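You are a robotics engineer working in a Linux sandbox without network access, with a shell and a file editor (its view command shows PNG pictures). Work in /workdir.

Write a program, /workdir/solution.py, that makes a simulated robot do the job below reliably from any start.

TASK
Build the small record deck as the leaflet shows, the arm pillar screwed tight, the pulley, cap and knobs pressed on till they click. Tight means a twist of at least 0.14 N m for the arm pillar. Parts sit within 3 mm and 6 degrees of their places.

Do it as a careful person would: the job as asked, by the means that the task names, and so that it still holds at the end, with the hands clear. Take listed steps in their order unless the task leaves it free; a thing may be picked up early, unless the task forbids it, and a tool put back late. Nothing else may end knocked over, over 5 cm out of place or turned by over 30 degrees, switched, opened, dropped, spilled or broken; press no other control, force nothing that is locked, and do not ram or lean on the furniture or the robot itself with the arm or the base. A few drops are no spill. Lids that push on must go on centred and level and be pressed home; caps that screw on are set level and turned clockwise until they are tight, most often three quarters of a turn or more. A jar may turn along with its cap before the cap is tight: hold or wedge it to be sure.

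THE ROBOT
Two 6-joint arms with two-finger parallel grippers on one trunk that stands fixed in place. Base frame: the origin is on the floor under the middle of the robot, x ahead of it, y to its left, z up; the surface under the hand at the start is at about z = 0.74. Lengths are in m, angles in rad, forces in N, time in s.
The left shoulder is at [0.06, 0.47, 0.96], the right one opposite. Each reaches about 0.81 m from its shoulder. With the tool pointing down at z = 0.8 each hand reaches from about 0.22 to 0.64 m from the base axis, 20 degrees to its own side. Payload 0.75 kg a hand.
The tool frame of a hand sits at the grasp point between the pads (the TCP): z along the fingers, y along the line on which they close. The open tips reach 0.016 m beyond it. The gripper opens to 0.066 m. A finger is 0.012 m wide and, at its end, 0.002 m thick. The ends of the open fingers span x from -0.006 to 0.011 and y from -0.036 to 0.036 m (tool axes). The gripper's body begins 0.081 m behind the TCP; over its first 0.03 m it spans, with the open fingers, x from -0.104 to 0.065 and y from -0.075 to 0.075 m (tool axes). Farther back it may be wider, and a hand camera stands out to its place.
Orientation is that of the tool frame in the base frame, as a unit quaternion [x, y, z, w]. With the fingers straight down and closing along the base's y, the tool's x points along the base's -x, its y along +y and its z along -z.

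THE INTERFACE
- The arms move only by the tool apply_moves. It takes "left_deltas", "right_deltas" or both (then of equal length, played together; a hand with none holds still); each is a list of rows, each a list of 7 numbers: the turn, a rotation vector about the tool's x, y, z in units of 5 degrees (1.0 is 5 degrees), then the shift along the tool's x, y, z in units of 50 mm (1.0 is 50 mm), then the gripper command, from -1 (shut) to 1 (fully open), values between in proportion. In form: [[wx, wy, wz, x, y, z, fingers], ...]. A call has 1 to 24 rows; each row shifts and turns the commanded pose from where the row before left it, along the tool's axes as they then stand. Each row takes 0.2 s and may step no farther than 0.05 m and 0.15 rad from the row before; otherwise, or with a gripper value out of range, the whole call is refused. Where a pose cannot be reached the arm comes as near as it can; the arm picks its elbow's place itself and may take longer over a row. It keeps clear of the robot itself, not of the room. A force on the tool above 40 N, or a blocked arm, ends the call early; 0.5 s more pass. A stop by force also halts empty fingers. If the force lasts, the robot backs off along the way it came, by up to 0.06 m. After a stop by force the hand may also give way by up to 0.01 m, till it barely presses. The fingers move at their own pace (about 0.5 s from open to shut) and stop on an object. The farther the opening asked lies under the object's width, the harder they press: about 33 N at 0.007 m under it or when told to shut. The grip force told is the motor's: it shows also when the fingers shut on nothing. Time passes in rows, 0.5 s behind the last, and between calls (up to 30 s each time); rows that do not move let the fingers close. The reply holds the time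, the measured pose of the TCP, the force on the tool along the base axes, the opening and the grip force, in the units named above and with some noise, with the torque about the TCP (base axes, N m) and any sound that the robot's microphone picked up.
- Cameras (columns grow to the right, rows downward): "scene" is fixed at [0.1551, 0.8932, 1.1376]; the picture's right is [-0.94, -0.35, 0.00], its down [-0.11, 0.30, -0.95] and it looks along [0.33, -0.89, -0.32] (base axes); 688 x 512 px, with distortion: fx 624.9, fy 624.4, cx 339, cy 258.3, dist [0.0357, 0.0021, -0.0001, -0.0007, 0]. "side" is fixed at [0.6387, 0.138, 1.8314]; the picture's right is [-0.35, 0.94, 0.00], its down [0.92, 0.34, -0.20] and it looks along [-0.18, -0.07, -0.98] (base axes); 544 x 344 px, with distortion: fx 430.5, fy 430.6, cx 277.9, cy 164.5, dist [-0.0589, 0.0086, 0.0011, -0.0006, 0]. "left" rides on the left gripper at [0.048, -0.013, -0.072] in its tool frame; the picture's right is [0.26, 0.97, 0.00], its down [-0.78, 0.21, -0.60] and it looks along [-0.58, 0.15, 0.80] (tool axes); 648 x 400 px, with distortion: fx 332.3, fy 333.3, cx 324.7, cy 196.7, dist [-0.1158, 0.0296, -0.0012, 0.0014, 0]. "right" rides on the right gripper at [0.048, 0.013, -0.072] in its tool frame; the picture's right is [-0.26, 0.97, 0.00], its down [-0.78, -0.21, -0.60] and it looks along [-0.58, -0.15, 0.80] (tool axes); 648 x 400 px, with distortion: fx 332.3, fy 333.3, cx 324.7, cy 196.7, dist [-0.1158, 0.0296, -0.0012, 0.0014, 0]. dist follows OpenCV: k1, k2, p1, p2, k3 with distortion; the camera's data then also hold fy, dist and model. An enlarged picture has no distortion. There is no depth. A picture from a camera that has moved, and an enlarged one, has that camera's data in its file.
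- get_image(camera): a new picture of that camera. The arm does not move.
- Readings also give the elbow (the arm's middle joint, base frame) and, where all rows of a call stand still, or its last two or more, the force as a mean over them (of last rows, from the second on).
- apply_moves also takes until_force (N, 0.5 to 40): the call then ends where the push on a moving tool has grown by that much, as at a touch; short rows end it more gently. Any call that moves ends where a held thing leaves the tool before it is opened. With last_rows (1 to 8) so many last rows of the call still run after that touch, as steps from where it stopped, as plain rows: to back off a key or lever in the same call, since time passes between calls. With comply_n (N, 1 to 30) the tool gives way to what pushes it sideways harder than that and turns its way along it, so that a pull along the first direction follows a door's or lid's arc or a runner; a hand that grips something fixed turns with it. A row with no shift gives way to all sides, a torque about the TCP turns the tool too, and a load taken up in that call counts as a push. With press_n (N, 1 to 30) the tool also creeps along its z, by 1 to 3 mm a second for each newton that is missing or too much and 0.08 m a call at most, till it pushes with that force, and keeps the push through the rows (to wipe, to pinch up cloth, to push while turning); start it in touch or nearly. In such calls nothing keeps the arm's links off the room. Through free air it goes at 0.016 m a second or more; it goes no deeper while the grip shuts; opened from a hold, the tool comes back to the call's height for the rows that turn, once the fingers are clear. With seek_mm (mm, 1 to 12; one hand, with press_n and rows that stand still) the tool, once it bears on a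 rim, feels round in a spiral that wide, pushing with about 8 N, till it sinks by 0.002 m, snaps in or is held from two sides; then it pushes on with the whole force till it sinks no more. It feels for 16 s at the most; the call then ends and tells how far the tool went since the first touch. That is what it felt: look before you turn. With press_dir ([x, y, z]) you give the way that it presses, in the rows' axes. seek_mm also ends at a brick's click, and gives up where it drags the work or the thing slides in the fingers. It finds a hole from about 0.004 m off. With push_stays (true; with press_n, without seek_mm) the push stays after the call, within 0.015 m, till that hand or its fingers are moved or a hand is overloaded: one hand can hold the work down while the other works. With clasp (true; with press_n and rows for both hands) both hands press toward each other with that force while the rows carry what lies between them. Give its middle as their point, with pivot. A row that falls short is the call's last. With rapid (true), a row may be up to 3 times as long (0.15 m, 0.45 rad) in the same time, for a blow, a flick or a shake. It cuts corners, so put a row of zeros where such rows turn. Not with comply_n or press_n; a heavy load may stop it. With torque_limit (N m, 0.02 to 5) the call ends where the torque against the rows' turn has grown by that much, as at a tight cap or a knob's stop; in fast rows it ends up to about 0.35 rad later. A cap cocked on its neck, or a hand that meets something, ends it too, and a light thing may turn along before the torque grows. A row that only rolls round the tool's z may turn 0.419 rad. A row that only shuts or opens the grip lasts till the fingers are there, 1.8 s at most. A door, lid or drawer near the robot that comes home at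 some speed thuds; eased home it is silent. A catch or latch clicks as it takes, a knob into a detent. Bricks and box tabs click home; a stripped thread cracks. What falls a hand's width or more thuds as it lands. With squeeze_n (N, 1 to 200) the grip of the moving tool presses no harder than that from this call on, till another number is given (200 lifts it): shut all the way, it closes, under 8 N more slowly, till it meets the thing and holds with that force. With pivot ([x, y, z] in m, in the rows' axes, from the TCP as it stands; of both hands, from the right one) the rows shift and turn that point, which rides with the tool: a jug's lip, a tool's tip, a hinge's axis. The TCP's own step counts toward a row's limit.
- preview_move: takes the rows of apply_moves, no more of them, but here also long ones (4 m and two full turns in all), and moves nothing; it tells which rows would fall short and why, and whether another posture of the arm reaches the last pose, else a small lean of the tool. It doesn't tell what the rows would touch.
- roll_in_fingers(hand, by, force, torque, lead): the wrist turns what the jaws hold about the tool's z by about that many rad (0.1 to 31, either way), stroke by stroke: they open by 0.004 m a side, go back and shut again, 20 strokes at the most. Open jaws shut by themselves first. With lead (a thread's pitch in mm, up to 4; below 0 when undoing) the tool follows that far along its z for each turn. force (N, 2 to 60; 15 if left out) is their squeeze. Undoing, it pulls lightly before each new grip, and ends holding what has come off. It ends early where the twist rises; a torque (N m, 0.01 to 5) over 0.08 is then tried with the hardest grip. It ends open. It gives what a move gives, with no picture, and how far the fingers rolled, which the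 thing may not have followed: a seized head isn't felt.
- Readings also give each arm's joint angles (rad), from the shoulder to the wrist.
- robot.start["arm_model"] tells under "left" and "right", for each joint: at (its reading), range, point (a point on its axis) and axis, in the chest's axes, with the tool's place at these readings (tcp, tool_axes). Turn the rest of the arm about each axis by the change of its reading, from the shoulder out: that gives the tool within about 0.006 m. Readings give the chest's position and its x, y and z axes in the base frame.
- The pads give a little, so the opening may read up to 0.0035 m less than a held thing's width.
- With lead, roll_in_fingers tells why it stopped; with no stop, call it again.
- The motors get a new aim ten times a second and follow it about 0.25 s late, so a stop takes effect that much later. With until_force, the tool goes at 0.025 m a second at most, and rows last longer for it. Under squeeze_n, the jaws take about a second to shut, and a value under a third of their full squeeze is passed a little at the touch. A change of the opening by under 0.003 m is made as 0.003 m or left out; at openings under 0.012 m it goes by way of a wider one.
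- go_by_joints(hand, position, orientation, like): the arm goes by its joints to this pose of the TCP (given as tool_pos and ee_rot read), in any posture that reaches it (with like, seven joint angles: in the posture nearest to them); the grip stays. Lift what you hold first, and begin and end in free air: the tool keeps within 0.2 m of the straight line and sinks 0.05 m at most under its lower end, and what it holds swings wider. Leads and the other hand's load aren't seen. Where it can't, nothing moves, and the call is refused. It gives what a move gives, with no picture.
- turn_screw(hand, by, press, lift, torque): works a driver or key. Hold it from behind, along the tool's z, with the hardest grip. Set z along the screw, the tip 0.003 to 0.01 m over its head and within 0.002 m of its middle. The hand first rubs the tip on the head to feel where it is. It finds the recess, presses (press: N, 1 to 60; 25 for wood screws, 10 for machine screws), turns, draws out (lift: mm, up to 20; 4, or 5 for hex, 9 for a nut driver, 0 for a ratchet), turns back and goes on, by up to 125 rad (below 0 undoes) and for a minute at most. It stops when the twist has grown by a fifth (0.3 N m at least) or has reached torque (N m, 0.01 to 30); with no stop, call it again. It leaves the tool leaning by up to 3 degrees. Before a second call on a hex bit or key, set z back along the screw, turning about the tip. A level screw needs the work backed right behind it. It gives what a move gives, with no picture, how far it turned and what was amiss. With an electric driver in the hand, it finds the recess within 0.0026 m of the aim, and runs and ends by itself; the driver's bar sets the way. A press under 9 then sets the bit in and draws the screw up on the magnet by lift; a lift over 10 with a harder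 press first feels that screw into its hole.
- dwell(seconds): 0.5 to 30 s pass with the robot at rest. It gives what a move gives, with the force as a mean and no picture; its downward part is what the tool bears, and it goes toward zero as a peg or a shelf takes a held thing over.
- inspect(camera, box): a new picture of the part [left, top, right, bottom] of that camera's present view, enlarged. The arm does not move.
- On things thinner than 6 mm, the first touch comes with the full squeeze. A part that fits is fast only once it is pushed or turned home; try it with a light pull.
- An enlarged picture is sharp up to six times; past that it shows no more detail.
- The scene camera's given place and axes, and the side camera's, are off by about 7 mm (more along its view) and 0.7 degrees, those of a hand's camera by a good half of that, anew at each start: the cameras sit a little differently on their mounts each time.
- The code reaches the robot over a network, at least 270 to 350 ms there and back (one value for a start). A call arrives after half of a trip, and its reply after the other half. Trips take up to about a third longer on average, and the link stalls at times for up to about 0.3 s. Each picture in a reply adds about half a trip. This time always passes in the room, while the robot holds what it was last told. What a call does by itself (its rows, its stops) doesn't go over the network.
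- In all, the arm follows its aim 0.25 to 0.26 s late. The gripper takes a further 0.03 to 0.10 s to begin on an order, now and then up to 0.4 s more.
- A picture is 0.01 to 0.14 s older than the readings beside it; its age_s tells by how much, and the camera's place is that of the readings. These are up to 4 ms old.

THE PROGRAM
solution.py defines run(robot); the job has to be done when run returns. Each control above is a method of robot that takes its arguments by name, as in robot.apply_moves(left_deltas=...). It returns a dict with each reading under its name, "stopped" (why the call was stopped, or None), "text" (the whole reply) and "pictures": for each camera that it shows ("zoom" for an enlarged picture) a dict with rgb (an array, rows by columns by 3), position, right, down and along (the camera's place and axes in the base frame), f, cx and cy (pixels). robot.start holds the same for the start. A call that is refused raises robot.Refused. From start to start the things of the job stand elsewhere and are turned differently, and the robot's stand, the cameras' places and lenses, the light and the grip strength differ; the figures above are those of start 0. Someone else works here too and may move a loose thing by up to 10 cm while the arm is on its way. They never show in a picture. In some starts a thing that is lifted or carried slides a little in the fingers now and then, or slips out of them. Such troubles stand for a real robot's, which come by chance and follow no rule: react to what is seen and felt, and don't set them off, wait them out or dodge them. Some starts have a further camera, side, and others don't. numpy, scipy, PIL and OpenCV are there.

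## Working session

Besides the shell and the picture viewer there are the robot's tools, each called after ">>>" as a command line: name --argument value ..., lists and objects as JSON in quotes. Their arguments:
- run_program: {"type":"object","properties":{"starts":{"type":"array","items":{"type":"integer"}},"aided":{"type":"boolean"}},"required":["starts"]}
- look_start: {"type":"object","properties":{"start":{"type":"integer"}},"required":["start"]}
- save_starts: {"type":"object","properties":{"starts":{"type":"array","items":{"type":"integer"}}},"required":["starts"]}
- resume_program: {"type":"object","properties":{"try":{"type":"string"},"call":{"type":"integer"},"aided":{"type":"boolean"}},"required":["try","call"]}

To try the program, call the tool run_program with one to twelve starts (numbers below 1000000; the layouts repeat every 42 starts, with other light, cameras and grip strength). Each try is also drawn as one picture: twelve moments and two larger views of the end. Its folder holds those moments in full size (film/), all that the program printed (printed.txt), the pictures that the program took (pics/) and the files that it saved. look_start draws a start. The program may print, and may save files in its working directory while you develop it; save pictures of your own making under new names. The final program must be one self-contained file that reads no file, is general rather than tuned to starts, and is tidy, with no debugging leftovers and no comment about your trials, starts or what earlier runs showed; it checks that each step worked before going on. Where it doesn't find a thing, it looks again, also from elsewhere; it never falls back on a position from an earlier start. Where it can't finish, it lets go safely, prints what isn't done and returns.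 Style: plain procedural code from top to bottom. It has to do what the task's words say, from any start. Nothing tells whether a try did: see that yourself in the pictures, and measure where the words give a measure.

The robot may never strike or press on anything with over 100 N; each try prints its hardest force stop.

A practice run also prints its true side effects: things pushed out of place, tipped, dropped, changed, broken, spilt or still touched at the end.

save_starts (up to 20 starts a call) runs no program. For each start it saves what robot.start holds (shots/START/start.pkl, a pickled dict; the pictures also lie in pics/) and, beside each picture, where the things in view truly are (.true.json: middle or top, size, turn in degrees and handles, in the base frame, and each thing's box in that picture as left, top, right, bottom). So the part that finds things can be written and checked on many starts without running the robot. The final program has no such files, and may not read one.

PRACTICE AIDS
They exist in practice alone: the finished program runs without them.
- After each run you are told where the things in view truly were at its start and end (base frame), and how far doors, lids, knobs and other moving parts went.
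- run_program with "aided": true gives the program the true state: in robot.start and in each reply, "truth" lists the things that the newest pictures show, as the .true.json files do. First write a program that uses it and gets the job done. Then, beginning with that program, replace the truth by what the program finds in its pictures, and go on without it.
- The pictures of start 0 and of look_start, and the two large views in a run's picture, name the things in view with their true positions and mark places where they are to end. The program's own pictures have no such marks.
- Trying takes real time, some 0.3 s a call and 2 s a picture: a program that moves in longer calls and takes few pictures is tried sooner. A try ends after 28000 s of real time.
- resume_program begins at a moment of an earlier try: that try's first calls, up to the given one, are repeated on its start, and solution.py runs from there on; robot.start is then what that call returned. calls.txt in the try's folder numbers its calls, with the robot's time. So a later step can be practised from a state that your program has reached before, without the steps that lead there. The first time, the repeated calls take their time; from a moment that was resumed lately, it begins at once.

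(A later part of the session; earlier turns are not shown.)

>>> run_program --starts '[32,33,34,35,36,37,38,39,40,41]'

```text
start 32: the program ran to its end; ended at 1436 s after 775 calls; force stops 0; side effects: none; picture: runs/038_start32/film.png
truly, at the start (base frame, m): deck plinth middle [0.483, -0.045, 0.776], turned -89.0 degrees; idler wheel middle [0.384, 0.178, 0.756], turned 15.0 degrees; platter spindle middle [0.381, 0.247, 0.785], turned 54.0 degrees; deck platter middle [0.539, 0.325, 0.767], turned 159.0 degrees; record weight middle [0.633, -0.329, 0.758], turned -79.0 degrees; arm rest middle [0.456, -0.38, 0.776], turned -89.0 degrees; tone arm middle [0.536, -0.238, 0.77], turned -89.0 degrees; counterweight middle [0.391, -0.319, 0.762], turned -43.0 degrees; headshell middle [0.435, -0.335, 0.76], turned -1.0 degrees; motor pulley middle [0.306, 0.162, 0.747], turned 46.0 degrees; arm pillar middle [0.521, -0.379, 0.774], turned -89.0 degrees; pivot cap middle [0.352, -0.351, 0.757], turned -14.0 degrees; deck knob middle [0.446, -0.422, 0.758], turned 43.0 degrees; deck knob middle [0.344, -0.302, 0.758], turned -109.0 degrees; record deck parts board middle [0.493, -0.044, 0.756], turned -89.0 degrees
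truly, at the end (base frame, m): deck plinth middle [0.48, -0.046, 0.776], turned -90.0 degrees; idler wheel middle [0.529, 0.019, 0.795], turned 125.0 degrees; platter spindle middle [0.488, -0.021, 0.799], turned 95.0 degrees; deck platter middle [0.489, -0.021, 0.807], turned 170.0 degrees; record weight middle [0.488, -0.022, 0.832], turned -38.0 degrees; arm rest middle [0.46, -0.152, 0.798], turned -90.0 degrees; tone arm middle [0.498, -0.151, 0.818], turned -90.0 degrees; counterweight middle [0.56, -0.151, 0.818], turned -90.0 degrees; headshell middle [0.42, -0.151, 0.814], turned -91.0 degrees; arm pillar middle [0.535, -0.151, 0.811], turned -69.0 degrees; pivot cap middle [0.535, -0.151, 0.833], turned -64.0 degrees; deck knob middle [0.405, 0.071, 0.796], turned 164.0 degrees; deck knob middle [0.4, -0.102, 0.796], turned -88.0 degrees
The record deck is built.

start 33: the program ran to its end; ended at 2439 s after 1205 calls; force stops 0; side effects: none; picture: runs/038_start33/film.png
truly, at the start (base frame, m): deck plinth middle [0.587, -0.036, 0.776], turned -180.0 degrees; idler wheel middle [0.418, 0.352, 0.754], turned 14.0 degrees; platter spindle middle [0.495, 0.241, 0.785], turned 159.0 degrees; deck platter middle [0.64, 0.243, 0.767], turned -106.0 degrees; record weight middle [0.595, -0.362, 0.758], turned 148.0 degrees; arm rest middle [0.531, -0.359, 0.776], turned -91.0 degrees; tone arm middle [0.616, -0.22, 0.77], turned -91.0 degrees; counterweight middle [0.473, -0.335, 0.762], turned 90.0 degrees; headshell middle [0.725, -0.276, 0.76], turned -50.0 degrees; motor pulley middle [0.426, 0.172, 0.757], turned 46.0 degrees; arm pillar middle [0.513, -0.288, 0.763], turned 104.0 degrees; pivot cap middle [0.552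, -0.269, 0.757], turned 30.0 degrees; deck knob middle [0.456, -0.198, 0.758], turned -169.0 degrees; deck knob middle [0.422, -0.331, 0.758], turned -177.0 degrees; record deck parts board middle [0.58, -0.025, 0.756], turned -91.0 degrees
truly, at the end (base frame, m): deck plinth middle [0.56, -0.034, 0.776], turned -177.0 degrees; idler wheel middle [0.628, -0.08, 0.795], turned 168.0 degrees; platter spindle middle [0.585, -0.04, 0.799], turned -42.0 degrees; deck platter middle [0.585, -0.04, 0.807], turned -143.0 degrees; record weight middle [0.586, -0.04, 0.832], turned -138.0 degrees; arm rest middle [0.454, -0.018, 0.798], turned 3.0 degrees; tone arm middle [0.455, -0.056, 0.818], turned -177.0 degrees; counterweight middle [0.459, -0.118, 0.818], turned -177.0 degrees; headshell middle [0.451, 0.022, 0.814], turned -177.0 degrees; arm pillar middle [0.457, -0.093, 0.811], turned -62.0 degrees; pivot cap middle [0.457, -0.093, 0.833], turned 53.0 degrees; deck knob middle [0.5, 0.044, 0.796], turned -126.0 degrees; deck knob middle [0.673, 0.046, 0.797], turned -107.0 degrees
platter: the arm was stopped
speed knob: it cannot be reached for pressing
speed knob: it cannot be reached for pressing
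speed knob: it cannot be reached for pressing
speed knob: it cannot be reached for pressing
speed knob: it cannot be reached for pressing
Not done: speed knob is not known to be fast

start 34: the program ran to its end; ended at 1871 s after 951 calls; force stops 0; side effects: none; picture: runs/038_start34/film.png
truly, at the start (base frame, m): deck plinth middle [0.551, -0.168, 0.776], turned 178.0 degrees; idler wheel middle [0.401, 0.082, 0.756], turned 87.0 degrees; platter spindle middle [0.373, 0.264, 0.775], turned 28.0 degrees; deck platter middle [0.565, 0.174, 0.767], turned -63.0 degrees; record weight middle [0.64, -0.435, 0.758], turned -2.0 degrees; arm rest middle [0.48, -0.475, 0.776], turned -90.0 degrees; tone arm middle [0.563, -0.335, 0.77], turned -90.0 degrees; counterweight middle [0.456, -0.351, 0.762], turned -116.0 degrees; headshell middle [0.431, -0.483, 0.76], turned 107.0 degrees; motor pulley middle [0.369, -0.119, 0.757], turned 37.0 degrees; arm pillar middle [0.451, -0.424, 0.763], turned 107.0 degrees; pivot cap middle [0.491, -0.409, 0.757], turned 163.0 degrees; deck knob middle [0.427, -0.308, 0.758], turned -70.0 degrees; deck knob middle [0.661, -0.387, 0.758], turned 30.0 degrees; record deck parts board middle [0.525, -0.14, 0.756], turned -90.0 degrees
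truly, at the end (base frame, m): deck plinth middle [0.516, -0.189, 0.776], turned 171.0 degrees; idler wheel middle [0.574, -0.247, 0.795], turned 48.0 degrees; platter spindle middle [0.539, -0.201, 0.799], turned -20.0 degrees; deck platter middle [0.539, -0.201, 0.807], turned -114.0 degrees; record weight middle [0.54, -0.201, 0.832], turned 25.0 degrees; arm rest middle [0.415, -0.154, 0.798], turned -9.0 degrees; tone arm middle [0.41, -0.191, 0.818], turned 171.0 degrees; counterweight middle [0.4, -0.252, 0.818], turned -9.0 degrees; headshell middle [0.423, -0.114, 0.814], turned 170.0 degrees; motor pulley middle [0.587, -0.222, 0.795], turned -58.0 degrees; arm pillar middle [0.404, -0.228, 0.811], turned -109.0 degrees; pivot cap middle [0.404, -0.228, 0.833], turned -176.0 degrees; deck knob middle [0.643, -0.133, 0.796], turned -109.0 degrees; deck knob middle [0.473, -0.102, 0.796], turned 40.0 degrees
platter: the arm was stopped
platter: the arm was stopped
platter: the arm was stopped
The record deck is built.

start 35: the program ran to its end; ended at 2200 s after 1023 calls; force stops 0; side effects: none; picture: runs/038_start35/film.png
truly, at the start (base frame, m): deck plinth middle [0.406, -0.044, 0.776], turned -99.0 degrees; idler wheel middle [0.33, 0.306, 0.756], turned 7.0 degrees; platter spindle middle [0.342, 0.386, 0.775], turned 1.0 degrees; deck platter middle [0.536, 0.302, 0.767], turned 72.0 degrees; record weight middle [0.633, -0.373, 0.758], turned -9.0 degrees; arm rest middle [0.43, -0.375, 0.776], turned -90.0 degrees; tone arm middle [0.513, -0.235, 0.77], turned -90.0 degrees; counterweight middle [0.4, -0.26, 0.762], turned -42.0 degrees; headshell middle [0.498, -0.332, 0.76], turned -62.0 degrees; motor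 pulley middle [0.307, 0.136, 0.747], turned -10.0 degrees; arm pillar middle [0.358, -0.317, 0.763], turned -19.0 degrees; pivot cap middle [0.629, -0.272, 0.757], turned -133.0 degrees; deck knob middle [0.647, -0.178, 0.752], turned 8.0 degrees; deck knob middle [0.351, -0.361, 0.758], turned 10.0 degrees; record deck parts board middle [0.475, -0.04, 0.756], turned -90.0 degrees; record deck leaflet middle [0.795, -0.117, 0.873], turned -90.0 degrees
truly, at the end (base frame, m): deck plinth middle [0.405, -0.046, 0.776], turned -100.0 degrees; idler wheel middle [0.464, 0.01, 0.795], turned -83.0 degrees; platter spindle middle [0.416, -0.023, 0.799], turned -119.0 degrees; deck platter middle [0.416, -0.023, 0.807], turned 33.0 degrees; record weight middle [0.417, -0.023, 0.832], turned 62.0 degrees; arm rest middle [0.367, -0.146, 0.798], turned -100.0 degrees; tone arm middle [0.405, -0.152, 0.818], turned -100.0 degrees; counterweight middle [0.466, -0.164, 0.818], turned -100.0 degrees; headshell middle [0.328, -0.138, 0.814], turned -99.0 degrees; arm pillar middle [0.441, -0.159, 0.811], turned 153.0 degrees; pivot cap middle [0.441, -0.159, 0.833], turned 37.0 degrees; deck knob middle [0.316, -0.088, 0.796], turned -65.0 degrees; deck knob middle [0.35, 0.082, 0.796], turned -17.0 degrees
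arm pillar: it is no longer where it was
tone arm: the arm was stopped
tone arm: it is not on its seat
The record deck is built.

start 36: the program ran to its end; ended at 2488 s after 1199 calls; force stops 0; side effects: none; picture: runs/038_start36/film.png
truly, at the start (base frame, m): deck plinth middle [0.491, 0.059, 0.776], turned 15.0 degrees; idler wheel middle [0.384, 0.311, 0.756], turned -173.0 degrees; platter spindle middle [0.362, 0.476, 0.775], turned -7.0 degrees; deck platter middle [0.544, 0.344, 0.767], turned 72.0 degrees; record weight middle [0.587, -0.248, 0.758], turned -1.0 degrees; arm rest middle [0.427, -0.277, 0.776], turned -90.0 degrees; tone arm middle [0.509, -0.136, 0.77], turned -90.0 degrees; counterweight middle [0.401, -0.154, 0.762], turned 65.0 degrees; headshell middle [0.63, -0.151, 0.76], turned -93.0 degrees; motor pulley middle [0.313, 0.238, 0.757], turned 5.0 degrees; arm pillar middle [0.35, -0.282, 0.763], turned -90.0 degrees; pivot cap middle [0.318, -0.161, 0.757], turned 64.0 degrees; deck knob middle [0.442, -0.317, 0.758], turned -58.0 degrees; deck knob middle [0.371, -0.212, 0.758], turned 75.0 degrees; record deck parts board middle [0.47, 0.058, 0.756], turned -90.0 degrees
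truly, at the end (base frame, m): deck plinth middle [0.462, 0.082, 0.776], turned 9.0 degrees; idler wheel middle [0.389, 0.12, 0.795], turned 166.0 degrees; platter spindle middle [0.436, 0.086, 0.799], turned -57.0 degrees; deck platter middle [0.436, 0.086, 0.807], turned 31.0 degrees; record weight middle [0.436, 0.086, 0.832], turned 68.0 degrees; arm rest middle [0.569, 0.078, 0.798], turned 10.0 degrees; tone arm middle [0.563, 0.115, 0.818], turned 10.0 degrees; counterweight middle [0.553, 0.177, 0.818], turned 10.0 degrees; headshell middle [0.576, 0.038, 0.814], turned 8.0 degrees; arm pillar middle [0.557, 0.152, 0.811], turned -119.0 degrees; pivot cap middle [0.557, 0.152, 0.833], turned 85.0 degrees; deck knob middle [0.53, 0.011, 0.796], turned -71.0 degrees; deck knob middle [0.358, -0.01, 0.796], turned 89.0 degrees
looking round: cannot reshape array of size 0 into shape (0,newaxis,2)
The record deck is built.

start 37: the program ran to its end; ended at 2656 s after 1437 calls; force stops 0; side effects: none; picture: runs/038_start37/film.png
truly, at the start (base frame, m): deck plinth middle [0.429, 0.024, 0.776], turned -4.0 degrees; idler wheel middle [0.325, 0.288, 0.756], turned -44.0 degrees; platter spindle middle [0.357, 0.395, 0.785], turned -176.0 degrees; deck platter middle [0.545, 0.375, 0.767], turned 58.0 degrees; record weight middle [0.51, -0.317, 0.758], turned -135.0 degrees; arm rest middle [0.444, -0.318, 0.776], turned -88.0 degrees; tone arm middle [0.521, -0.175, 0.77], turned -88.0 degrees; counterweight middle [0.407, -0.235, 0.762], turned -170.0 degrees; headshell middle [0.399, -0.294, 0.76], turned 117.0 degrees; motor pulley middle [0.615, 0.211, 0.757], turned -177.0 degrees; arm pillar middle [0.589, -0.257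, 0.763], turned 20.0 degrees; pivot cap middle [0.537, -0.238, 0.757], turned -171.0 degrees; deck knob middle [0.372, -0.339, 0.758], turned -15.0 degrees; deck knob middle [0.467, -0.245, 0.758], turned 107.0 degrees; record deck parts board middle [0.475, 0.019, 0.756], turned -88.0 degrees
truly, at the end (base frame, m): deck plinth middle [0.425, 0.028, 0.776], turned -2.0 degrees; idler wheel middle [0.36, 0.079, 0.795], turned -76.0 degrees; platter spindle middle [0.4, 0.037, 0.799], turned 144.0 degrees; deck platter middle [0.4, 0.037, 0.807], turned 17.0 degrees; record weight middle [0.4, 0.037, 0.832], turned -96.0 degrees; arm rest middle [0.529, 0.005, 0.798], turned 178.0 degrees; tone arm middle [0.53, 0.043, 0.818], turned -3.0 degrees; counterweight middle [0.532, 0.105, 0.818], turned 177.0 degrees; headshell middle [0.526, -0.035, 0.814], turned -1.0 degrees; motor pulley middle [0.35, 0.052, 0.795], turned 151.0 degrees; arm pillar middle [0.531, 0.08, 0.811], turned 175.0 degrees; pivot cap middle [0.531, 0.08, 0.833], turned -103.0 degrees; deck knob middle [0.305, -0.043, 0.796], turned 12.0 degrees; deck knob middle [0.478, -0.053, 0.796], turned 126.0 degrees
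tone arm: the plinth is not where it was
headshell: it did not go on
headshell: it did not go on
headshell: it did not go on
The record deck is built.

start 38: the program ran to its end; ended at 1627 s after 812 calls; force stops 0; side effects: none; picture: runs/038_start38/film.png
truly, at the start (base frame, m): deck plinth middle [0.465, -0.04, 0.776], turned -90.0 degrees; idler wheel middle [0.369, 0.181, 0.756], turned -109.0 degrees; platter spindle middle [0.339, 0.272, 0.764], turned -92.0 degrees; deck platter middle [0.554, 0.229, 0.767], turned 161.0 degrees; record weight middle [0.585, -0.351, 0.758], turned 59.0 degrees; arm rest middle [0.43, -0.375, 0.776], turned -90.0 degrees; tone arm middle [0.513, -0.235, 0.77], turned -90.0 degrees; counterweight middle [0.495, -0.305, 0.762], turned -90.0 degrees; headshell middle [0.623, -0.277, 0.76], turned -94.0 degrees; motor pulley middle [0.335, -0.114, 0.757], turned -123.0 degrees; arm pillar middle [0.419, -0.301, 0.763], turned 26.0 degrees; pivot cap middle [0.537, -0.278, 0.757], turned -36.0 degrees; deck knob middle [0.33, -0.08, 0.758], turned 5.0 degrees; deck knob middle [0.344, -0.355, 0.758], turned 101.0 degrees; record deck parts board middle [0.475, -0.04, 0.756], turned -90.0 degrees; record deck leaflet middle [0.808, -0.107, 0.873], turned -91.0 degrees
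truly, at the end (base frame, m): deck plinth middle [0.463, -0.042, 0.776], turned -91.0 degrees; platter spindle middle [0.471, -0.017, 0.799], turned -167.0 degrees; deck platter middle [0.471, -0.017, 0.807], turned 140.0 degrees; record weight middle [0.472, -0.017, 0.832], turned 99.0 degrees; arm rest middle [0.44, -0.147, 0.798], turned -91.0 degrees; tone arm middle [0.478, -0.148, 0.818], turned -90.0 degrees; counterweight middle [0.541, -0.148, 0.818], turned 90.0 degrees; headshell middle [0.4, -0.147, 0.814], turned -91.0 degrees; motor pulley middle [0.486, 0.033, 0.795], turned -114.0 degrees; arm pillar middle [0.515, -0.148, 0.811], turned -138.0 degrees; pivot cap middle [0.515, -0.148, 0.833], turned -17.0 degrees; deck knob middle [0.39, 0.077, 0.796], turned 13.0 degrees; deck knob middle [0.381, -0.096, 0.796], turned 128.0 degrees
counterweight: the arm was stopped
counterweight: it is not on its seat
The record deck is built.

start 39: the program ran to its end; ended at 2197 s after 1131 calls; force stops 0; side effects: none; picture: runs/038_start39/film.png
truly, at the start (base frame, m): deck plinth middle [0.526, -0.088, 0.776], turned -92.0 degrees; idler wheel middle [0.461, 0.308, 0.755], turned -91.0 degrees; platter spindle middle [0.449, 0.213, 0.785], turned 174.0 degrees; deck platter middle [0.587, 0.175, 0.767], turned -92.0 degrees; record weight middle [0.58, -0.406, 0.758], turned 98.0 degrees; arm rest middle [0.478, -0.421, 0.776], turned -92.0 degrees; tone arm middle [0.567, -0.284, 0.77], turned -92.0 degrees; counterweight middle [0.375, -0.305, 0.762], turned -176.0 degrees; headshell middle [0.383, -0.401, 0.76], turned 45.0 degrees; motor pulley middle [0.4, -0.198, 0.757], turned -119.0 degrees; arm pillar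 middle [0.471, -0.364, 0.763], turned 96.0 degrees; pivot cap middle [0.673, -0.302, 0.757], turned -74.0 degrees; deck knob middle [0.526, -0.436, 0.758], turned 123.0 degrees; deck knob middle [0.428, -0.336, 0.758], turned 121.0 degrees; record deck parts board middle [0.536, -0.088, 0.756], turned -92.0 degrees
truly, at the end (base frame, m): deck plinth middle [0.52, -0.09, 0.776], turned -94.0 degrees; idler wheel middle [0.573, -0.028, 0.795], turned 99.0 degrees; platter spindle middle [0.53, -0.066, 0.799], turned 139.0 degrees; deck platter middle [0.53, -0.065, 0.807], turned -178.0 degrees; record weight middle [0.53, -0.066, 0.832], turned 124.0 degrees; arm rest middle [0.492, -0.193, 0.798], turned -94.0 degrees; tone arm middle [0.53, -0.196, 0.818], turned -93.0 degrees; counterweight middle [0.592, -0.2, 0.818], turned 87.0 degrees; headshell middle [0.452, -0.192, 0.814], turned -94.0 degrees; motor pulley middle [0.547, -0.016, 0.795], turned -79.0 degrees; arm pillar middle [0.567, -0.199, 0.811], turned -164.0 degrees; pivot cap middle [0.567, -0.199, 0.833], turned -59.0 degrees; deck knob middle [0.454, 0.032, 0.796], turned -141.0 degrees; deck knob middle [0.436, -0.14, 0.796], turned 147.0 degrees
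idler wheel: it did not go on
idler wheel: it did not go on
speed knob: the plinth is not where it was
The record deck is built.

start 40: the program ran to its end; ended at 1618 s after 820 calls; force stops 0; side effects: none; picture: runs/038_start40/film.png
truly, at the start (base frame, m): deck plinth middle [0.461, -0.036, 0.776], turned -89.0 degrees; idler wheel middle [0.303, 0.234, 0.755], turned -98.0 degrees; platter spindle middle [0.32, 0.365, 0.775], turned 50.0 degrees; deck platter middle [0.527, 0.334, 0.767], turned 45.0 degrees; record weight middle [0.424, -0.31, 0.758], turned -116.0 degrees; arm rest middle [0.429, -0.371, 0.776], turned -89.0 degrees; tone arm middle [0.511, -0.23, 0.77], turned -89.0 degrees; counterweight middle [0.347, -0.357, 0.762], turned 43.0 degrees; headshell middle [0.63, -0.376, 0.76], turned 153.0 degrees; motor pulley middle [0.314, 0.148, 0.757], turned 174.0 degrees; arm pillar middle [0.659, -0.313, 0.764], turned 16.0 degrees; pivot cap middle [0.519, -0.354, 0.757], turned 142.0 degrees; deck knob middle [0.642, -0.101, 0.752], turned -153.0 degrees; deck knob middle [0.32, -0.297, 0.758], turned -59.0 degrees; record deck parts board middle [0.471, -0.036, 0.756], turned -89.0 degrees
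truly, at the end (base frame, m): deck plinth middle [0.459, -0.037, 0.776], turned -90.0 degrees; idler wheel middle [0.508, 0.028, 0.795], turned 49.0 degrees; platter spindle middle [0.467, -0.013, 0.799], turned 88.0 degrees; deck platter middle [0.467, -0.013, 0.807], turned 13.0 degrees; record weight middle [0.467, -0.013, 0.832], turned -35.0 degrees; arm rest middle [0.438, -0.142, 0.798], turned -90.0 degrees; tone arm middle [0.475, -0.142, 0.818], turned -91.0 degrees; counterweight middle [0.538, -0.143, 0.818], turned 89.0 degrees; headshell middle [0.397, -0.141, 0.814], turned -91.0 degrees; motor pulley middle [0.481, 0.038, 0.795], turned 160.0 degrees; arm pillar middle [0.513, -0.143, 0.811], turned 30.0 degrees; pivot cap middle [0.513, -0.143, 0.833], turned 170.0 degrees; deck knob middle [0.378, -0.093, 0.796], turned 143.0 degrees; deck knob middle [0.384, 0.08, 0.796], turned 40.0 degrees
The record deck is built.

start 41: the program ran to its end; ended at 1679 s after 883 calls; force stops 0; side effects: none; picture: runs/038_start41/film.png
truly, at the start (base frame, m): deck plinth middle [0.421, 0.002, 0.776], turned -89.0 degrees; idler wheel middle [0.556, 0.258, 0.756], turned 144.0 degrees; platter spindle middle [0.305, 0.436, 0.775], turned -170.0 degrees; deck platter middle [0.423, 0.391, 0.767], turned 178.0 degrees; record weight middle [0.442, -0.298, 0.758], turned 171.0 degrees; arm rest middle [0.391, -0.334, 0.776], turned -89.0 degrees; tone arm middle [0.472, -0.193, 0.77], turned -89.0 degrees; counterweight middle [0.36, -0.262, 0.762], turned 163.0 degrees; headshell middle [0.278, -0.31, 0.76], turned -141.0 degrees; motor pulley middle [0.276, 0.129, 0.757], turned -22.0 degrees; arm pillar middle [0.585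, -0.319, 0.763], turned 105.0 degrees; pivot cap middle [0.319, -0.316, 0.757], turned 108.0 degrees; deck knob middle [0.363, -0.171, 0.758], turned -145.0 degrees; deck knob middle [0.502, -0.266, 0.758], turned -135.0 degrees; record deck parts board middle [0.431, 0.002, 0.756], turned -89.0 degrees; record deck leaflet middle [0.754, 0.033, 0.873], turned -85.0 degrees
truly, at the end (base frame, m): deck plinth middle [0.417, -0.001, 0.776], turned -91.0 degrees; idler wheel middle [0.467, 0.064, 0.795], turned 113.0 degrees; platter spindle middle [0.426, 0.023, 0.799], turned -108.0 degrees; deck platter middle [0.426, 0.023, 0.807], turned 137.0 degrees; record weight middle [0.426, 0.023, 0.832], turned 159.0 degrees; arm rest middle [0.396, -0.106, 0.798], turned -90.0 degrees; tone arm middle [0.434, -0.107, 0.818], turned -90.0 degrees; counterweight middle [0.496, -0.107, 0.818], turned 90.0 degrees; headshell middle [0.356, -0.107, 0.814], turned -91.0 degrees; motor pulley middle [0.441, 0.074, 0.795], turned -15.0 degrees; arm pillar middle [0.471, -0.107, 0.811], turned -99.0 degrees; pivot cap middle [0.471, -0.107, 0.833], turned 118.0 degrees; deck knob middle [0.345, 0.117, 0.796], turned -175.0 degrees; deck knob middle [0.336, -0.056, 0.796], turned -96.0 degrees
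headshell: it did not sit right
The record deck is built.
```

```bash
cd /workdir && cp solution.py sol_038.py; ls runs/038_start33 runs/038_start33/film; du -sh runs/038_*; head -c 1500 runs/038_start33/calls.txt; for s in 33 34 35 38; do echo == $s; grep -n -iE "stopped|thud|pop|crack" runs/038_start$s/calls.txt | cut -c1-220 | head -12; done
```

```text
runs/038_start33:
calls.txt
film
film.png
pics
printed.txt
solution.py

runs/038_start33/film:
00_0s.png
01_53s.png
02_114s.png
03_233s.png
04_370s.png
05_571s.png
06_825s.png
07_1021s.png
08_1268s.png
09_1643s.png
10_2026s.png
11_2439s.png
64M	runs/038_start32
93M	runs/038_start33
70M	runs/038_start34
98M	runs/038_start35
83M	runs/038_start36
83M	runs/038_start37
88M	runs/038_start38
107M	runs/038_start39
55M	runs/038_start40
64M	runs/038_start41
1 3.8 s apply_moves
2 7.8 s apply_moves
3 8.2 s get_image
4 16.5 s apply_moves
5 16.8 s get_image
6 20.2 s apply_moves
7 20.5 s get_image
8 23.7 s apply_moves
9 24.0 s get_image
10 28.6 s apply_moves
11 28.9 s get_image
12 32.4 s apply_moves
13 32.7 s get_image
14 36.5 s apply_moves
15 36.8 s get_image
16 42.2 s apply_moves
17 42.5 s get_image
18 53.2 s apply_moves
19 58.3 s apply_moves
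20 58.6 s get_image
21 61.8 s apply_moves
22 62.1 s get_image
23 64.1 s apply_moves
24 64.4 s get_image
25 67.6 s apply_moves
26 67.9 s get_image
27 71.3 s apply_moves
28 71.6 s get_image
29 73.7 s apply_moves
30 74.0 s get_image
31 77.2 s apply_moves
32 77.5 s get_image
33 90.6 s apply_moves
34 90.9 s get_image
35 94.7 s apply_moves
36 95.0 s get_image
37 98.2 s apply_moves
38 98.5 s get_image
39 101.4 s apply_moves
40 101.7 s get_image
41 106.3 s apply_moves
42 106.6 s get_image
43 110.8 s apply_moves
44 111.1 s get_image
45 113.8 s apply_moves
46 114.1 s get_image
47 117.0 s apply_moves
48 117.3 s get_image
49 120.0 s apply_moves
50 120.3 s get_image
51 124.1 s apply_moves
52 124.5 s get_image
53 129.6 s apply_moves
54 133.1 s apply_moves
55 133.4 s get_image
56 137.0 s apply_moves
57 137.3 s get_image
58 140.6 s apply_moves
59 140.8 s get_image
60 143.3 s apply_moves
61 143.6 s get_image
62 146.7 s apply_moves
63 147.0 s get_image
64 150.1 s apply_moves
65 150.4 s get_image
66 154.5 s apply_moves
67 154.8 s get_image
68 157.7 s apply_moves
69 158.0 s get_image
70 160.6 s apply_moves
71 160== 33
== 34
== 35
== 38
```

View /workdir/runs/038_start33/film.png

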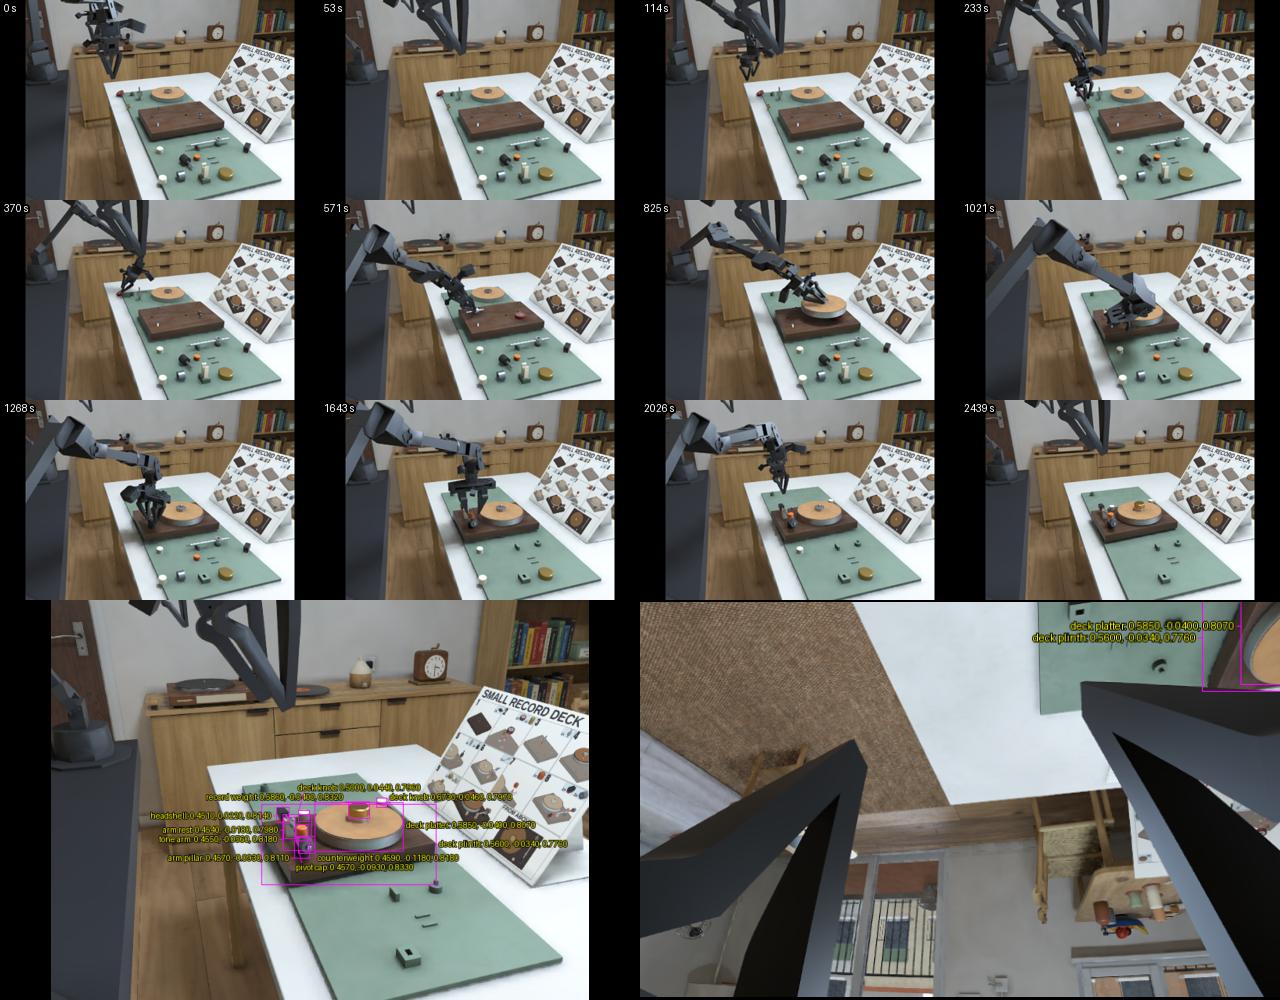

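```bash
cd /workdir && ls exp shots | tr '\n' ' '; echo; cat exp/pl2.py; grep -n "MOTOR_SHAFT\|KNOB_SHAFTS\|BEARING\|IDLER_POST\|SOCKET\|STUD" src/b_shapes.py | head; cat src/g_looking.py | sed -n 150,332p
```

```text
exp: b1.py b2.py c1.py c2.py c3.py calls.py cl.py d1.py d2.py d3.py d4.py d5.py d6.py d7.py dr.py el.py f1.py f2.py f3.py f4.py fr3.py fr4.py fr5.py fr6.py fr7.py fric.py fric2.py g1.py g2.py ih.py ih2.py j1.py j2.py k1.py k2.py lv.py mem.py o1.py old p1.py pl1.py pl2.py pl3.py pr.py press1.py press2.py pull.py r1.py r2.py reach.py reach2.py res.py rp.py run_a.py run_fric.py run_fric2.py run_servo.py run_survey.py run_two.py sb.py sl.py t1.py t2.py ta.py tr.py v1.py v2.py  shots: 0 1 10 11 12 13 14 15 16 17 18 19 2 24 25 26 27 28 29 3 30 31 4 5 6 7 8 9 
from dev import *
exec(open('/workdir/exp/pl1.py').read().split("if __name__")[0])
load('012_start2'); 
def drag_plinth(d):
    global s
    s+='[drag %s %s %dmm]'%(d.arm.name[0],(d.post[:2]*1000).round(),d.distance*1000); place_plinth(d.end)
import dev; dev.drag_plinth=drag_plinth
for st in map(int,sys.argv[1:]):
    S.parts=list_parts(); layout(st,np.random.default_rng(st)); out=[]; t0=time.time(); S.first_plinth=plinth_pose()
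    for p in S.parts:
        s=''
        for k in range(7):
            if p.pose is None: s+='?'; break
            stranded=stranded_knob(p)
            m=None if stranded else plan_pick(p)
            if m is None:
                try: make_room(stranded or p); continue
                except Setback:
                    s+='NOROOM'
                    if stranded: continue
                    break
            s+='%s%d'%(m.arm.name[0].upper(),round(angle_between(p.grasps.poses[m.grasp][:3,2],-EZ)/DEG))+('(%.1f)'%m.own_cost if m.own_cost>0.6 else '')
            a=m.arm; a.held=p; a.grasp=inv(p.grasps.poses[m.grasp]); a.gap=m.width; p.pose=None
            r=plan_place(a,m.places); a.held=None
            if r is None: s+='NOPLACE'; break
            if r[1]:
                if m.cost-m.own_cost>0.8: s+='{%.1f}'%(m.cost-m.own_cost)
                break
            p.pose=r[0]@a.grasp
        p.pose=inv(plinth_pose())@base_pose(p)@p.seat; p.mounted=True
        out.append(p.name[:3]+':'+s)
    print(st,'%ds'%(time.time()-t0),*out,flush=True)
107:BEARING, IDLER_POST, MOTOR_SHAFT = (-25, 8, 0), (-66, 48.2, 0), (-75.5, 21.8, 0)
108:STUD, SOCKET, KNOB_SHAFTS = (105, 55, 0), (105, -20, 0), ((-117, -75, 0), (56, -80, 0))
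113:    ring(10.9, 0.3, at=BEARING), ring(5.1, 0.3, at=BEARING),
114:    cylinder(7, 0, 3, "metal", at=IDLER_POST), cylinder(3, 3, 16, "metal", (0, 1), IDLER_POST),
115:    ring(9, 1, at=MOTOR_SHAFT), cylinder(2, 1, 11, "metal", (0, 0.8), MOTOR_SHAFT),
116:    cylinder(4, 0, 14, "metal", (0, 1), STUD),
117:    outline(np.array(SOCKET) + [(-5.3, -3.7, 0), (5.3, -3.7, 0), (5.3, 3.7, 0), (-5.3, 3.7, 0)], EZ),
118:    *[cylinder(6, 0, 2, "metal", at=at) for at in KNOB_SHAFTS],
119:    *[cylinder(3, 2, 12, "metal", (0, 1), at) for at in KNOB_SHAFTS])
120:PLINTH_WITH_PLATTER = shape_of(*PLINTH_PIECES, cylinder(85, 4, 24, "metal", at=BEARING),

def search_plinth(view, tilt):
    """The best fit of the plinth in this view, whose axes may be off by about `tilt`: round where it stood,
    and turned any way if it has not been seen before."""
    covered, seen, last = any(part.name == "platter" and part.mounted for part in S.parts), S.board is not None, plinth_pose()
    shape, found = PLINTH_WITH_PLATTER if covered else SHAPES["plinth"], []
    for shift in [(x, y, 0) for x in (-0.07, 0, 0.07) for y in (-0.135, -0.045, 0.045, 0.135)]:
        for turn in np.arange(-40, 41, 4) if seen else np.arange(0, 180, 5):
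            found += shift_search(shape, shifted(last @ frame(R=rot(EZ * turn * DEG)), shift), view, 0.04, 4 * MM)
    widths, prior = np.array([8, 5, 3, 2, 1.2, 0.8, 0.5]) * MM, stiffness(0.03, (tilt, tilt, 0.1))
    fits = []
    for _, T in sorted(found, key=lambda hit: -hit[0])[:40 if seen else 20]:
        for turn in (0,) if seen else (0, np.pi):
            flat = frame(on_level(view, project(view, T[:3, 3])[0], last[2, 3])[0], rot(EZ * (heading(T[:3, 0]) + turn)))
            fits.append(fit_pose(shape, flat, [view], prior, widths))
    return max(fits, key=lambda fit: fit.score * min(1, fit.count / 200))


def viewpoint(arm, ground, target, distance, turn, slope, lean=0.0):
    """The free tool pose nearest to one that sees the target from this far, with the line of sight this far
    turned from the arm's own heading and sloped from the vertical."""
    outward, options = heading(target - arm.shoulder), []
    sight = np.array([-np.sin(SIGHT_SLOPE), 0, np.cos(SIGHT_SLOPE)])
    for more_turn in (0, -0.4, 0.4, -0.8, 0.8, -1.3, 1.3):
        for more_slope in np.arange(-0.3, 0.8, 0.1):
            for farther in (0, 0.03, 0.07):
                R = tool_turned(outward + turn + more_turn, slope + more_slope - SIGHT_SLOPE, lean)
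                T = frame(target - R @ (arm.mount[:3, 3] + sight * (distance + farther)), R)
                options.append((abs(more_turn) + 2 * abs(more_slope) + 10 * farther, T))
    poses = np.array([T for _, T in sorted(options, key=lambda option: option[0])])
    poses = poses[within_reach(arm, poses, 0.03)]
    poses = poses[clearance(ground, poses, hand_points(FULL_GAP)[0], ROOMY) > 0.012]
    return poses[0] if len(poses) else None


def look_from(arm, T, points=None):
    arm.opening = arm.opening if arm.held else FULL_GAP
    go(arm, T)
    return shot(arm, points)


def plinth_seen_by(camera):
    """Roughly where the plinth stands, wherever that is, as the scene camera or a hand's camera shows it."""
    for arm in S.arms:
        if arm.name == camera:
            T = viewpoint(arm, ground_map(bodies()), plinth_pose()[:3, 3], 0.38, S.random.uniform(-0.3, 0.3), 0.6)
            return search_plinth(look_from(arm, T), 0.06 if S.board is None else 0.005).pose
    for arm in S.arms:
        park(arm)
    return search_plinth(make_view(S.robot.get_image(camera=camera)["pictures"][camera]), 0.012).pose


def start_up(robot):
    S.robot, S.reading, S.board, S.parts, S.arms = robot, robot.start, None, [], []
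    S.random, S.plinth_sure = np.random.default_rng(0), False
    for n, name in enumerate(("left", "right")):
        arm = SimpleNamespace(name=name, shoulder=SHOULDERS[name], held=None, grasp=None, mishaps=0, opening=FULL_GAP,
                              state=slice(n * len(ARM_SPREADS), (n + 1) * len(ARM_SPREADS)))
        arm.lens = make_view(robot.start["pictures"][name])
        arm.given_mount = arm.mount = inv(read_tool(arm)) @ arm.lens.pose
        S.arms.append(arm)
    take_reading(robot.start)
    for arm in S.arms:
        arm.lag, arm.aim = USUAL_LAG.copy(), arm.q - USUAL_LAG - FRICTION_BAND / 2


def calibrate(camera):
    """Finds the plinth with this camera and then, from many views of it, how far each arm's readings are off."""
    height = TABLE_HEIGHT + BOARD_THICKNESS + PLINTH_TOP
    S.board, S.calibration = None, np.r_[np.zeros(2 * len(ARM_SPREADS)), 0.49, -0.02, height, 0]
    S.doubt = np.diag(np.r_[ARM_SPREADS, ARM_SPREADS, PLINTH_SPREADS] ** 2)
    coarse = plinth_seen_by(camera)
    S.calibration[PLINTH_STATE] = *coarse[:2, 3], height, heading(coarse[:3, 0])
    loosen_plinth(0, 0)
    views = []
    for arm in S.arms[::-1]:
        poses = [viewpoint(arm, ground_map(bodies()), plinth_pose()[:3, 3], *way) for way in CALIBRATION_VIEWS]
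        own = [look_from(arm, T) for T in poses if T is not None]
        fit_mount(arm, own)
        views += own
        for view in own:
            sight_plinth(view)
    scores = [sum(fit_pose(SHAPES["plinth"], plinth_pose() @ turn, [view], stiffness(1 * MM, 0.005), [1 * MM, 0.5 * MM]).score
                  for view in views) for turn in (np.eye(4), END_FOR_END)]
    if scores[1] > scores[0]:
        for state in (S.calibration, S.prior[0]):
            state[-1] += np.pi
        S.sightings = []
    seen_by = [view.arm.name for view in views if sight_plinth(view)]
    note('calibrated', None, None, [], (scores, len(seen_by)))
    if min(seen_by.count(arm.name) for arm in S.arms) < 3:
        raise Setback("the plinth cannot be found")
    return views


def greenness(colours):
    return np.log((colours[:, 1] + 12) ** 2 / (colours[:, 0] + 12) / (colours[:, 2] + 12))


def green_patch(views):
    """Roughly where the board lies: the pose in which its outline takes in most green ground and least else,
    and as far as that leaves it open, nearest to the plinth."""
    step, height = 6 * MM, plinth_pose()[2, 3] - PLINTH_TOP
    points = np.moveaxis(np.mgrid[0.15:0.9:step, -0.75:0.75:step, height:1], 0, -1)[:, :, 0]
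    sums, counts = np.zeros((2,) + points.shape[:2])
    for view in views:
        seen = np.linalg.norm(points - view.pose[:3, 3], axis=2) < 0.6
        seen[seen] = shown(view, points[seen])
        sums[seen] += greenness(sample(level(view, 1), project(view, points[seen])[0] / 2))
        counts[seen] += 1
    tints = sums[counts > 0] / counts[counts > 0]
    chart = np.sign(sums - counts * np.percentile(tints, (40, 95)).mean()).astype(np.float32)
    offsets, options = np.moveaxis(np.mgrid[-50:51, -75:76, 0:1], 0, -1)[:, :, 0] * step, []
    for turn in np.arange(-110, -69, 1.5) * DEG:
        inside = (np.abs(offsets @ rot(EZ * turn))[..., :2] < BOARD.corners.max(0)[:2]).all(2)
        scores = cv2.filter2D(chart, -1, inside.astype(np.float32), borderType=cv2.BORDER_CONSTANT)
        scores -= 1000 * np.linalg.norm(points - plinth_pose()[:3, 3], axis=2)
        options.append((scores.max(), frame(points.reshape(-1, 3)[scores.argmax()], rot(EZ * turn))))
    return max(options, key=lambda option: option[0])[1]


def fit_board(views, before=None):
    """Fits the board's edges near where it was before, or else round the green patch."""
    views = [facing(view, [(SHAPES["plinth"], plinth_pose())]) for view in views]
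    prior, widths = stiffness((0.05, 0.05, 0.002), (0.001, 0.001, 0.1)), np.array([10, 6, 3, 1.5, 0.8]) * MM
    best = fit_pose(BOARD, green_patch(views) if before is None else before, views, prior, widths, spacing=12).pose
    S.board = frame(best[:3, 3], rot(EZ * heading(best[:3, 0])))


def shown(view, points):
    pixels, depth = project(view, points)
    seen = in_picture(view, pixels) & (depth > 0.02)
    seen[seen] = unblocked(view, points[seen])
    return seen


def survey(points, earlier=()):
    """Takes pictures till, with the earlier ones, they show each of these points from near and from several sides."""
    ground, things, options = ground_map(bodies()), bodies()[2:], []

    def covered(view):
        pixels = project(view, points)[0]
        return shown(facing(view, things), points) & in_picture(view, pixels, 30) & (
            np.linalg.norm(points - view.pose[:3, 3], axis=1) < 0.34)

    for target in points[np.unique(np.round(points[:, :2] / 0.09), axis=0, return_index=True)[1]]:
        for arm in S.arms:
            for turn in (-0.8, 0, 0.8) if norm((target - arm.shoulder)[:2]) < 0.72 and not arm.held else ():
                T = viewpoint(arm, ground, target, 0.23, turn + S.random.uniform(-0.2, 0.2), 0.4)
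                options += [] if T is None else [(arm, T, covered(outlook(arm, T)))]
    counts, chosen = sum((covered(view) for view in earlier), np.zeros(len(points))), []
    while options:
        gains = [(0.3 ** counts)[seen & (counts < 3)].sum() for _, _, seen in options]
        if max(gains) < min(3.0, 0.03 * len(points)):
            break
        chosen.append(options.pop(int(np.argmax(gains))))
        counts += chosen[-1][2]
    views = []
    for arm in sorted(S.arms, key=lambda arm: -np.abs(arm.q - PARKED).max()):
        poses = [T for own, T, _ in chosen if own is arm]
        while poses:
            nearest = np.argmin([np.abs((reading_for(arm, T) - arm.q) * (4, 3, 3, 1, 1, 1)).max() for T in poses])
            views.append(look_from(arm, poses.pop(nearest)))
            sight_plinth(views[-1], things[1:])
    return views


def table_points(margin=0.08):
    """Points a little above the ground, on the board and this far beyond its ends."""
    x, y = np.meshgrid(*[np.arange(-half, half + MM, 0.02) for half in (0.39 + margin, 0.17 + margin / 3)])
    points = carry(S.board, np.c_[x.ravel(), y.ravel(), 0 * x.ravel()])
    points[:, 2] = height_at(fixed_ground(), points) + 8 * MM
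    return points


def look_round(camera):
    """Calibrates the arms, finds the board and returns views of all that lies round it."""
    views = calibrate(camera)
    for _ in range(2):
        fit_board(views)
        views += survey(table_points(), views)
    fit_board(views)
    return views
```

>>> save_starts --starts '[32,33,34,35,36,37,38,39,40,41]'

```text
shots/32: start.pkl, pics/000_scene.true.json, pics/000_right.true.json, pics/000_left.true.json, pics/000_side.true.json
shots/33: start.pkl, pics/000_scene.true.json, pics/000_right.true.json, pics/000_left.true.json, pics/000_side.true.json
shots/34: start.pkl, pics/000_scene.true.json, pics/000_right.true.json, pics/000_left.true.json, pics/000_side.true.json
shots/35: start.pkl, pics/000_scene.true.json, pics/000_right.true.json, pics/000_left.true.json, pics/000_side.true.json
shots/36: start.pkl, pics/000_scene.true.json, pics/000_right.true.json, pics/000_left.true.json, pics/000_side.true.json
shots/37: start.pkl, pics/000_scene.true.json, pics/000_right.true.json, pics/000_left.true.json, pics/000_side.true.json
shots/38: start.pkl, pics/000_scene.true.json, pics/000_right.true.json, pics/000_left.true.json, pics/000_side.true.json
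shots/39: start.pkl, pics/000_scene.true.json, pics/000_right.true.json, pics/000_left.true.json, pics/000_side.true.json
shots/40: start.pkl, pics/000_scene.true.json, pics/000_right.true.json, pics/000_left.true.json, pics/000_side.true.json
shots/41: start.pkl, pics/000_scene.true.json, pics/000_right.true.json, pics/000_left.true.json, pics/000_side.true.json
```

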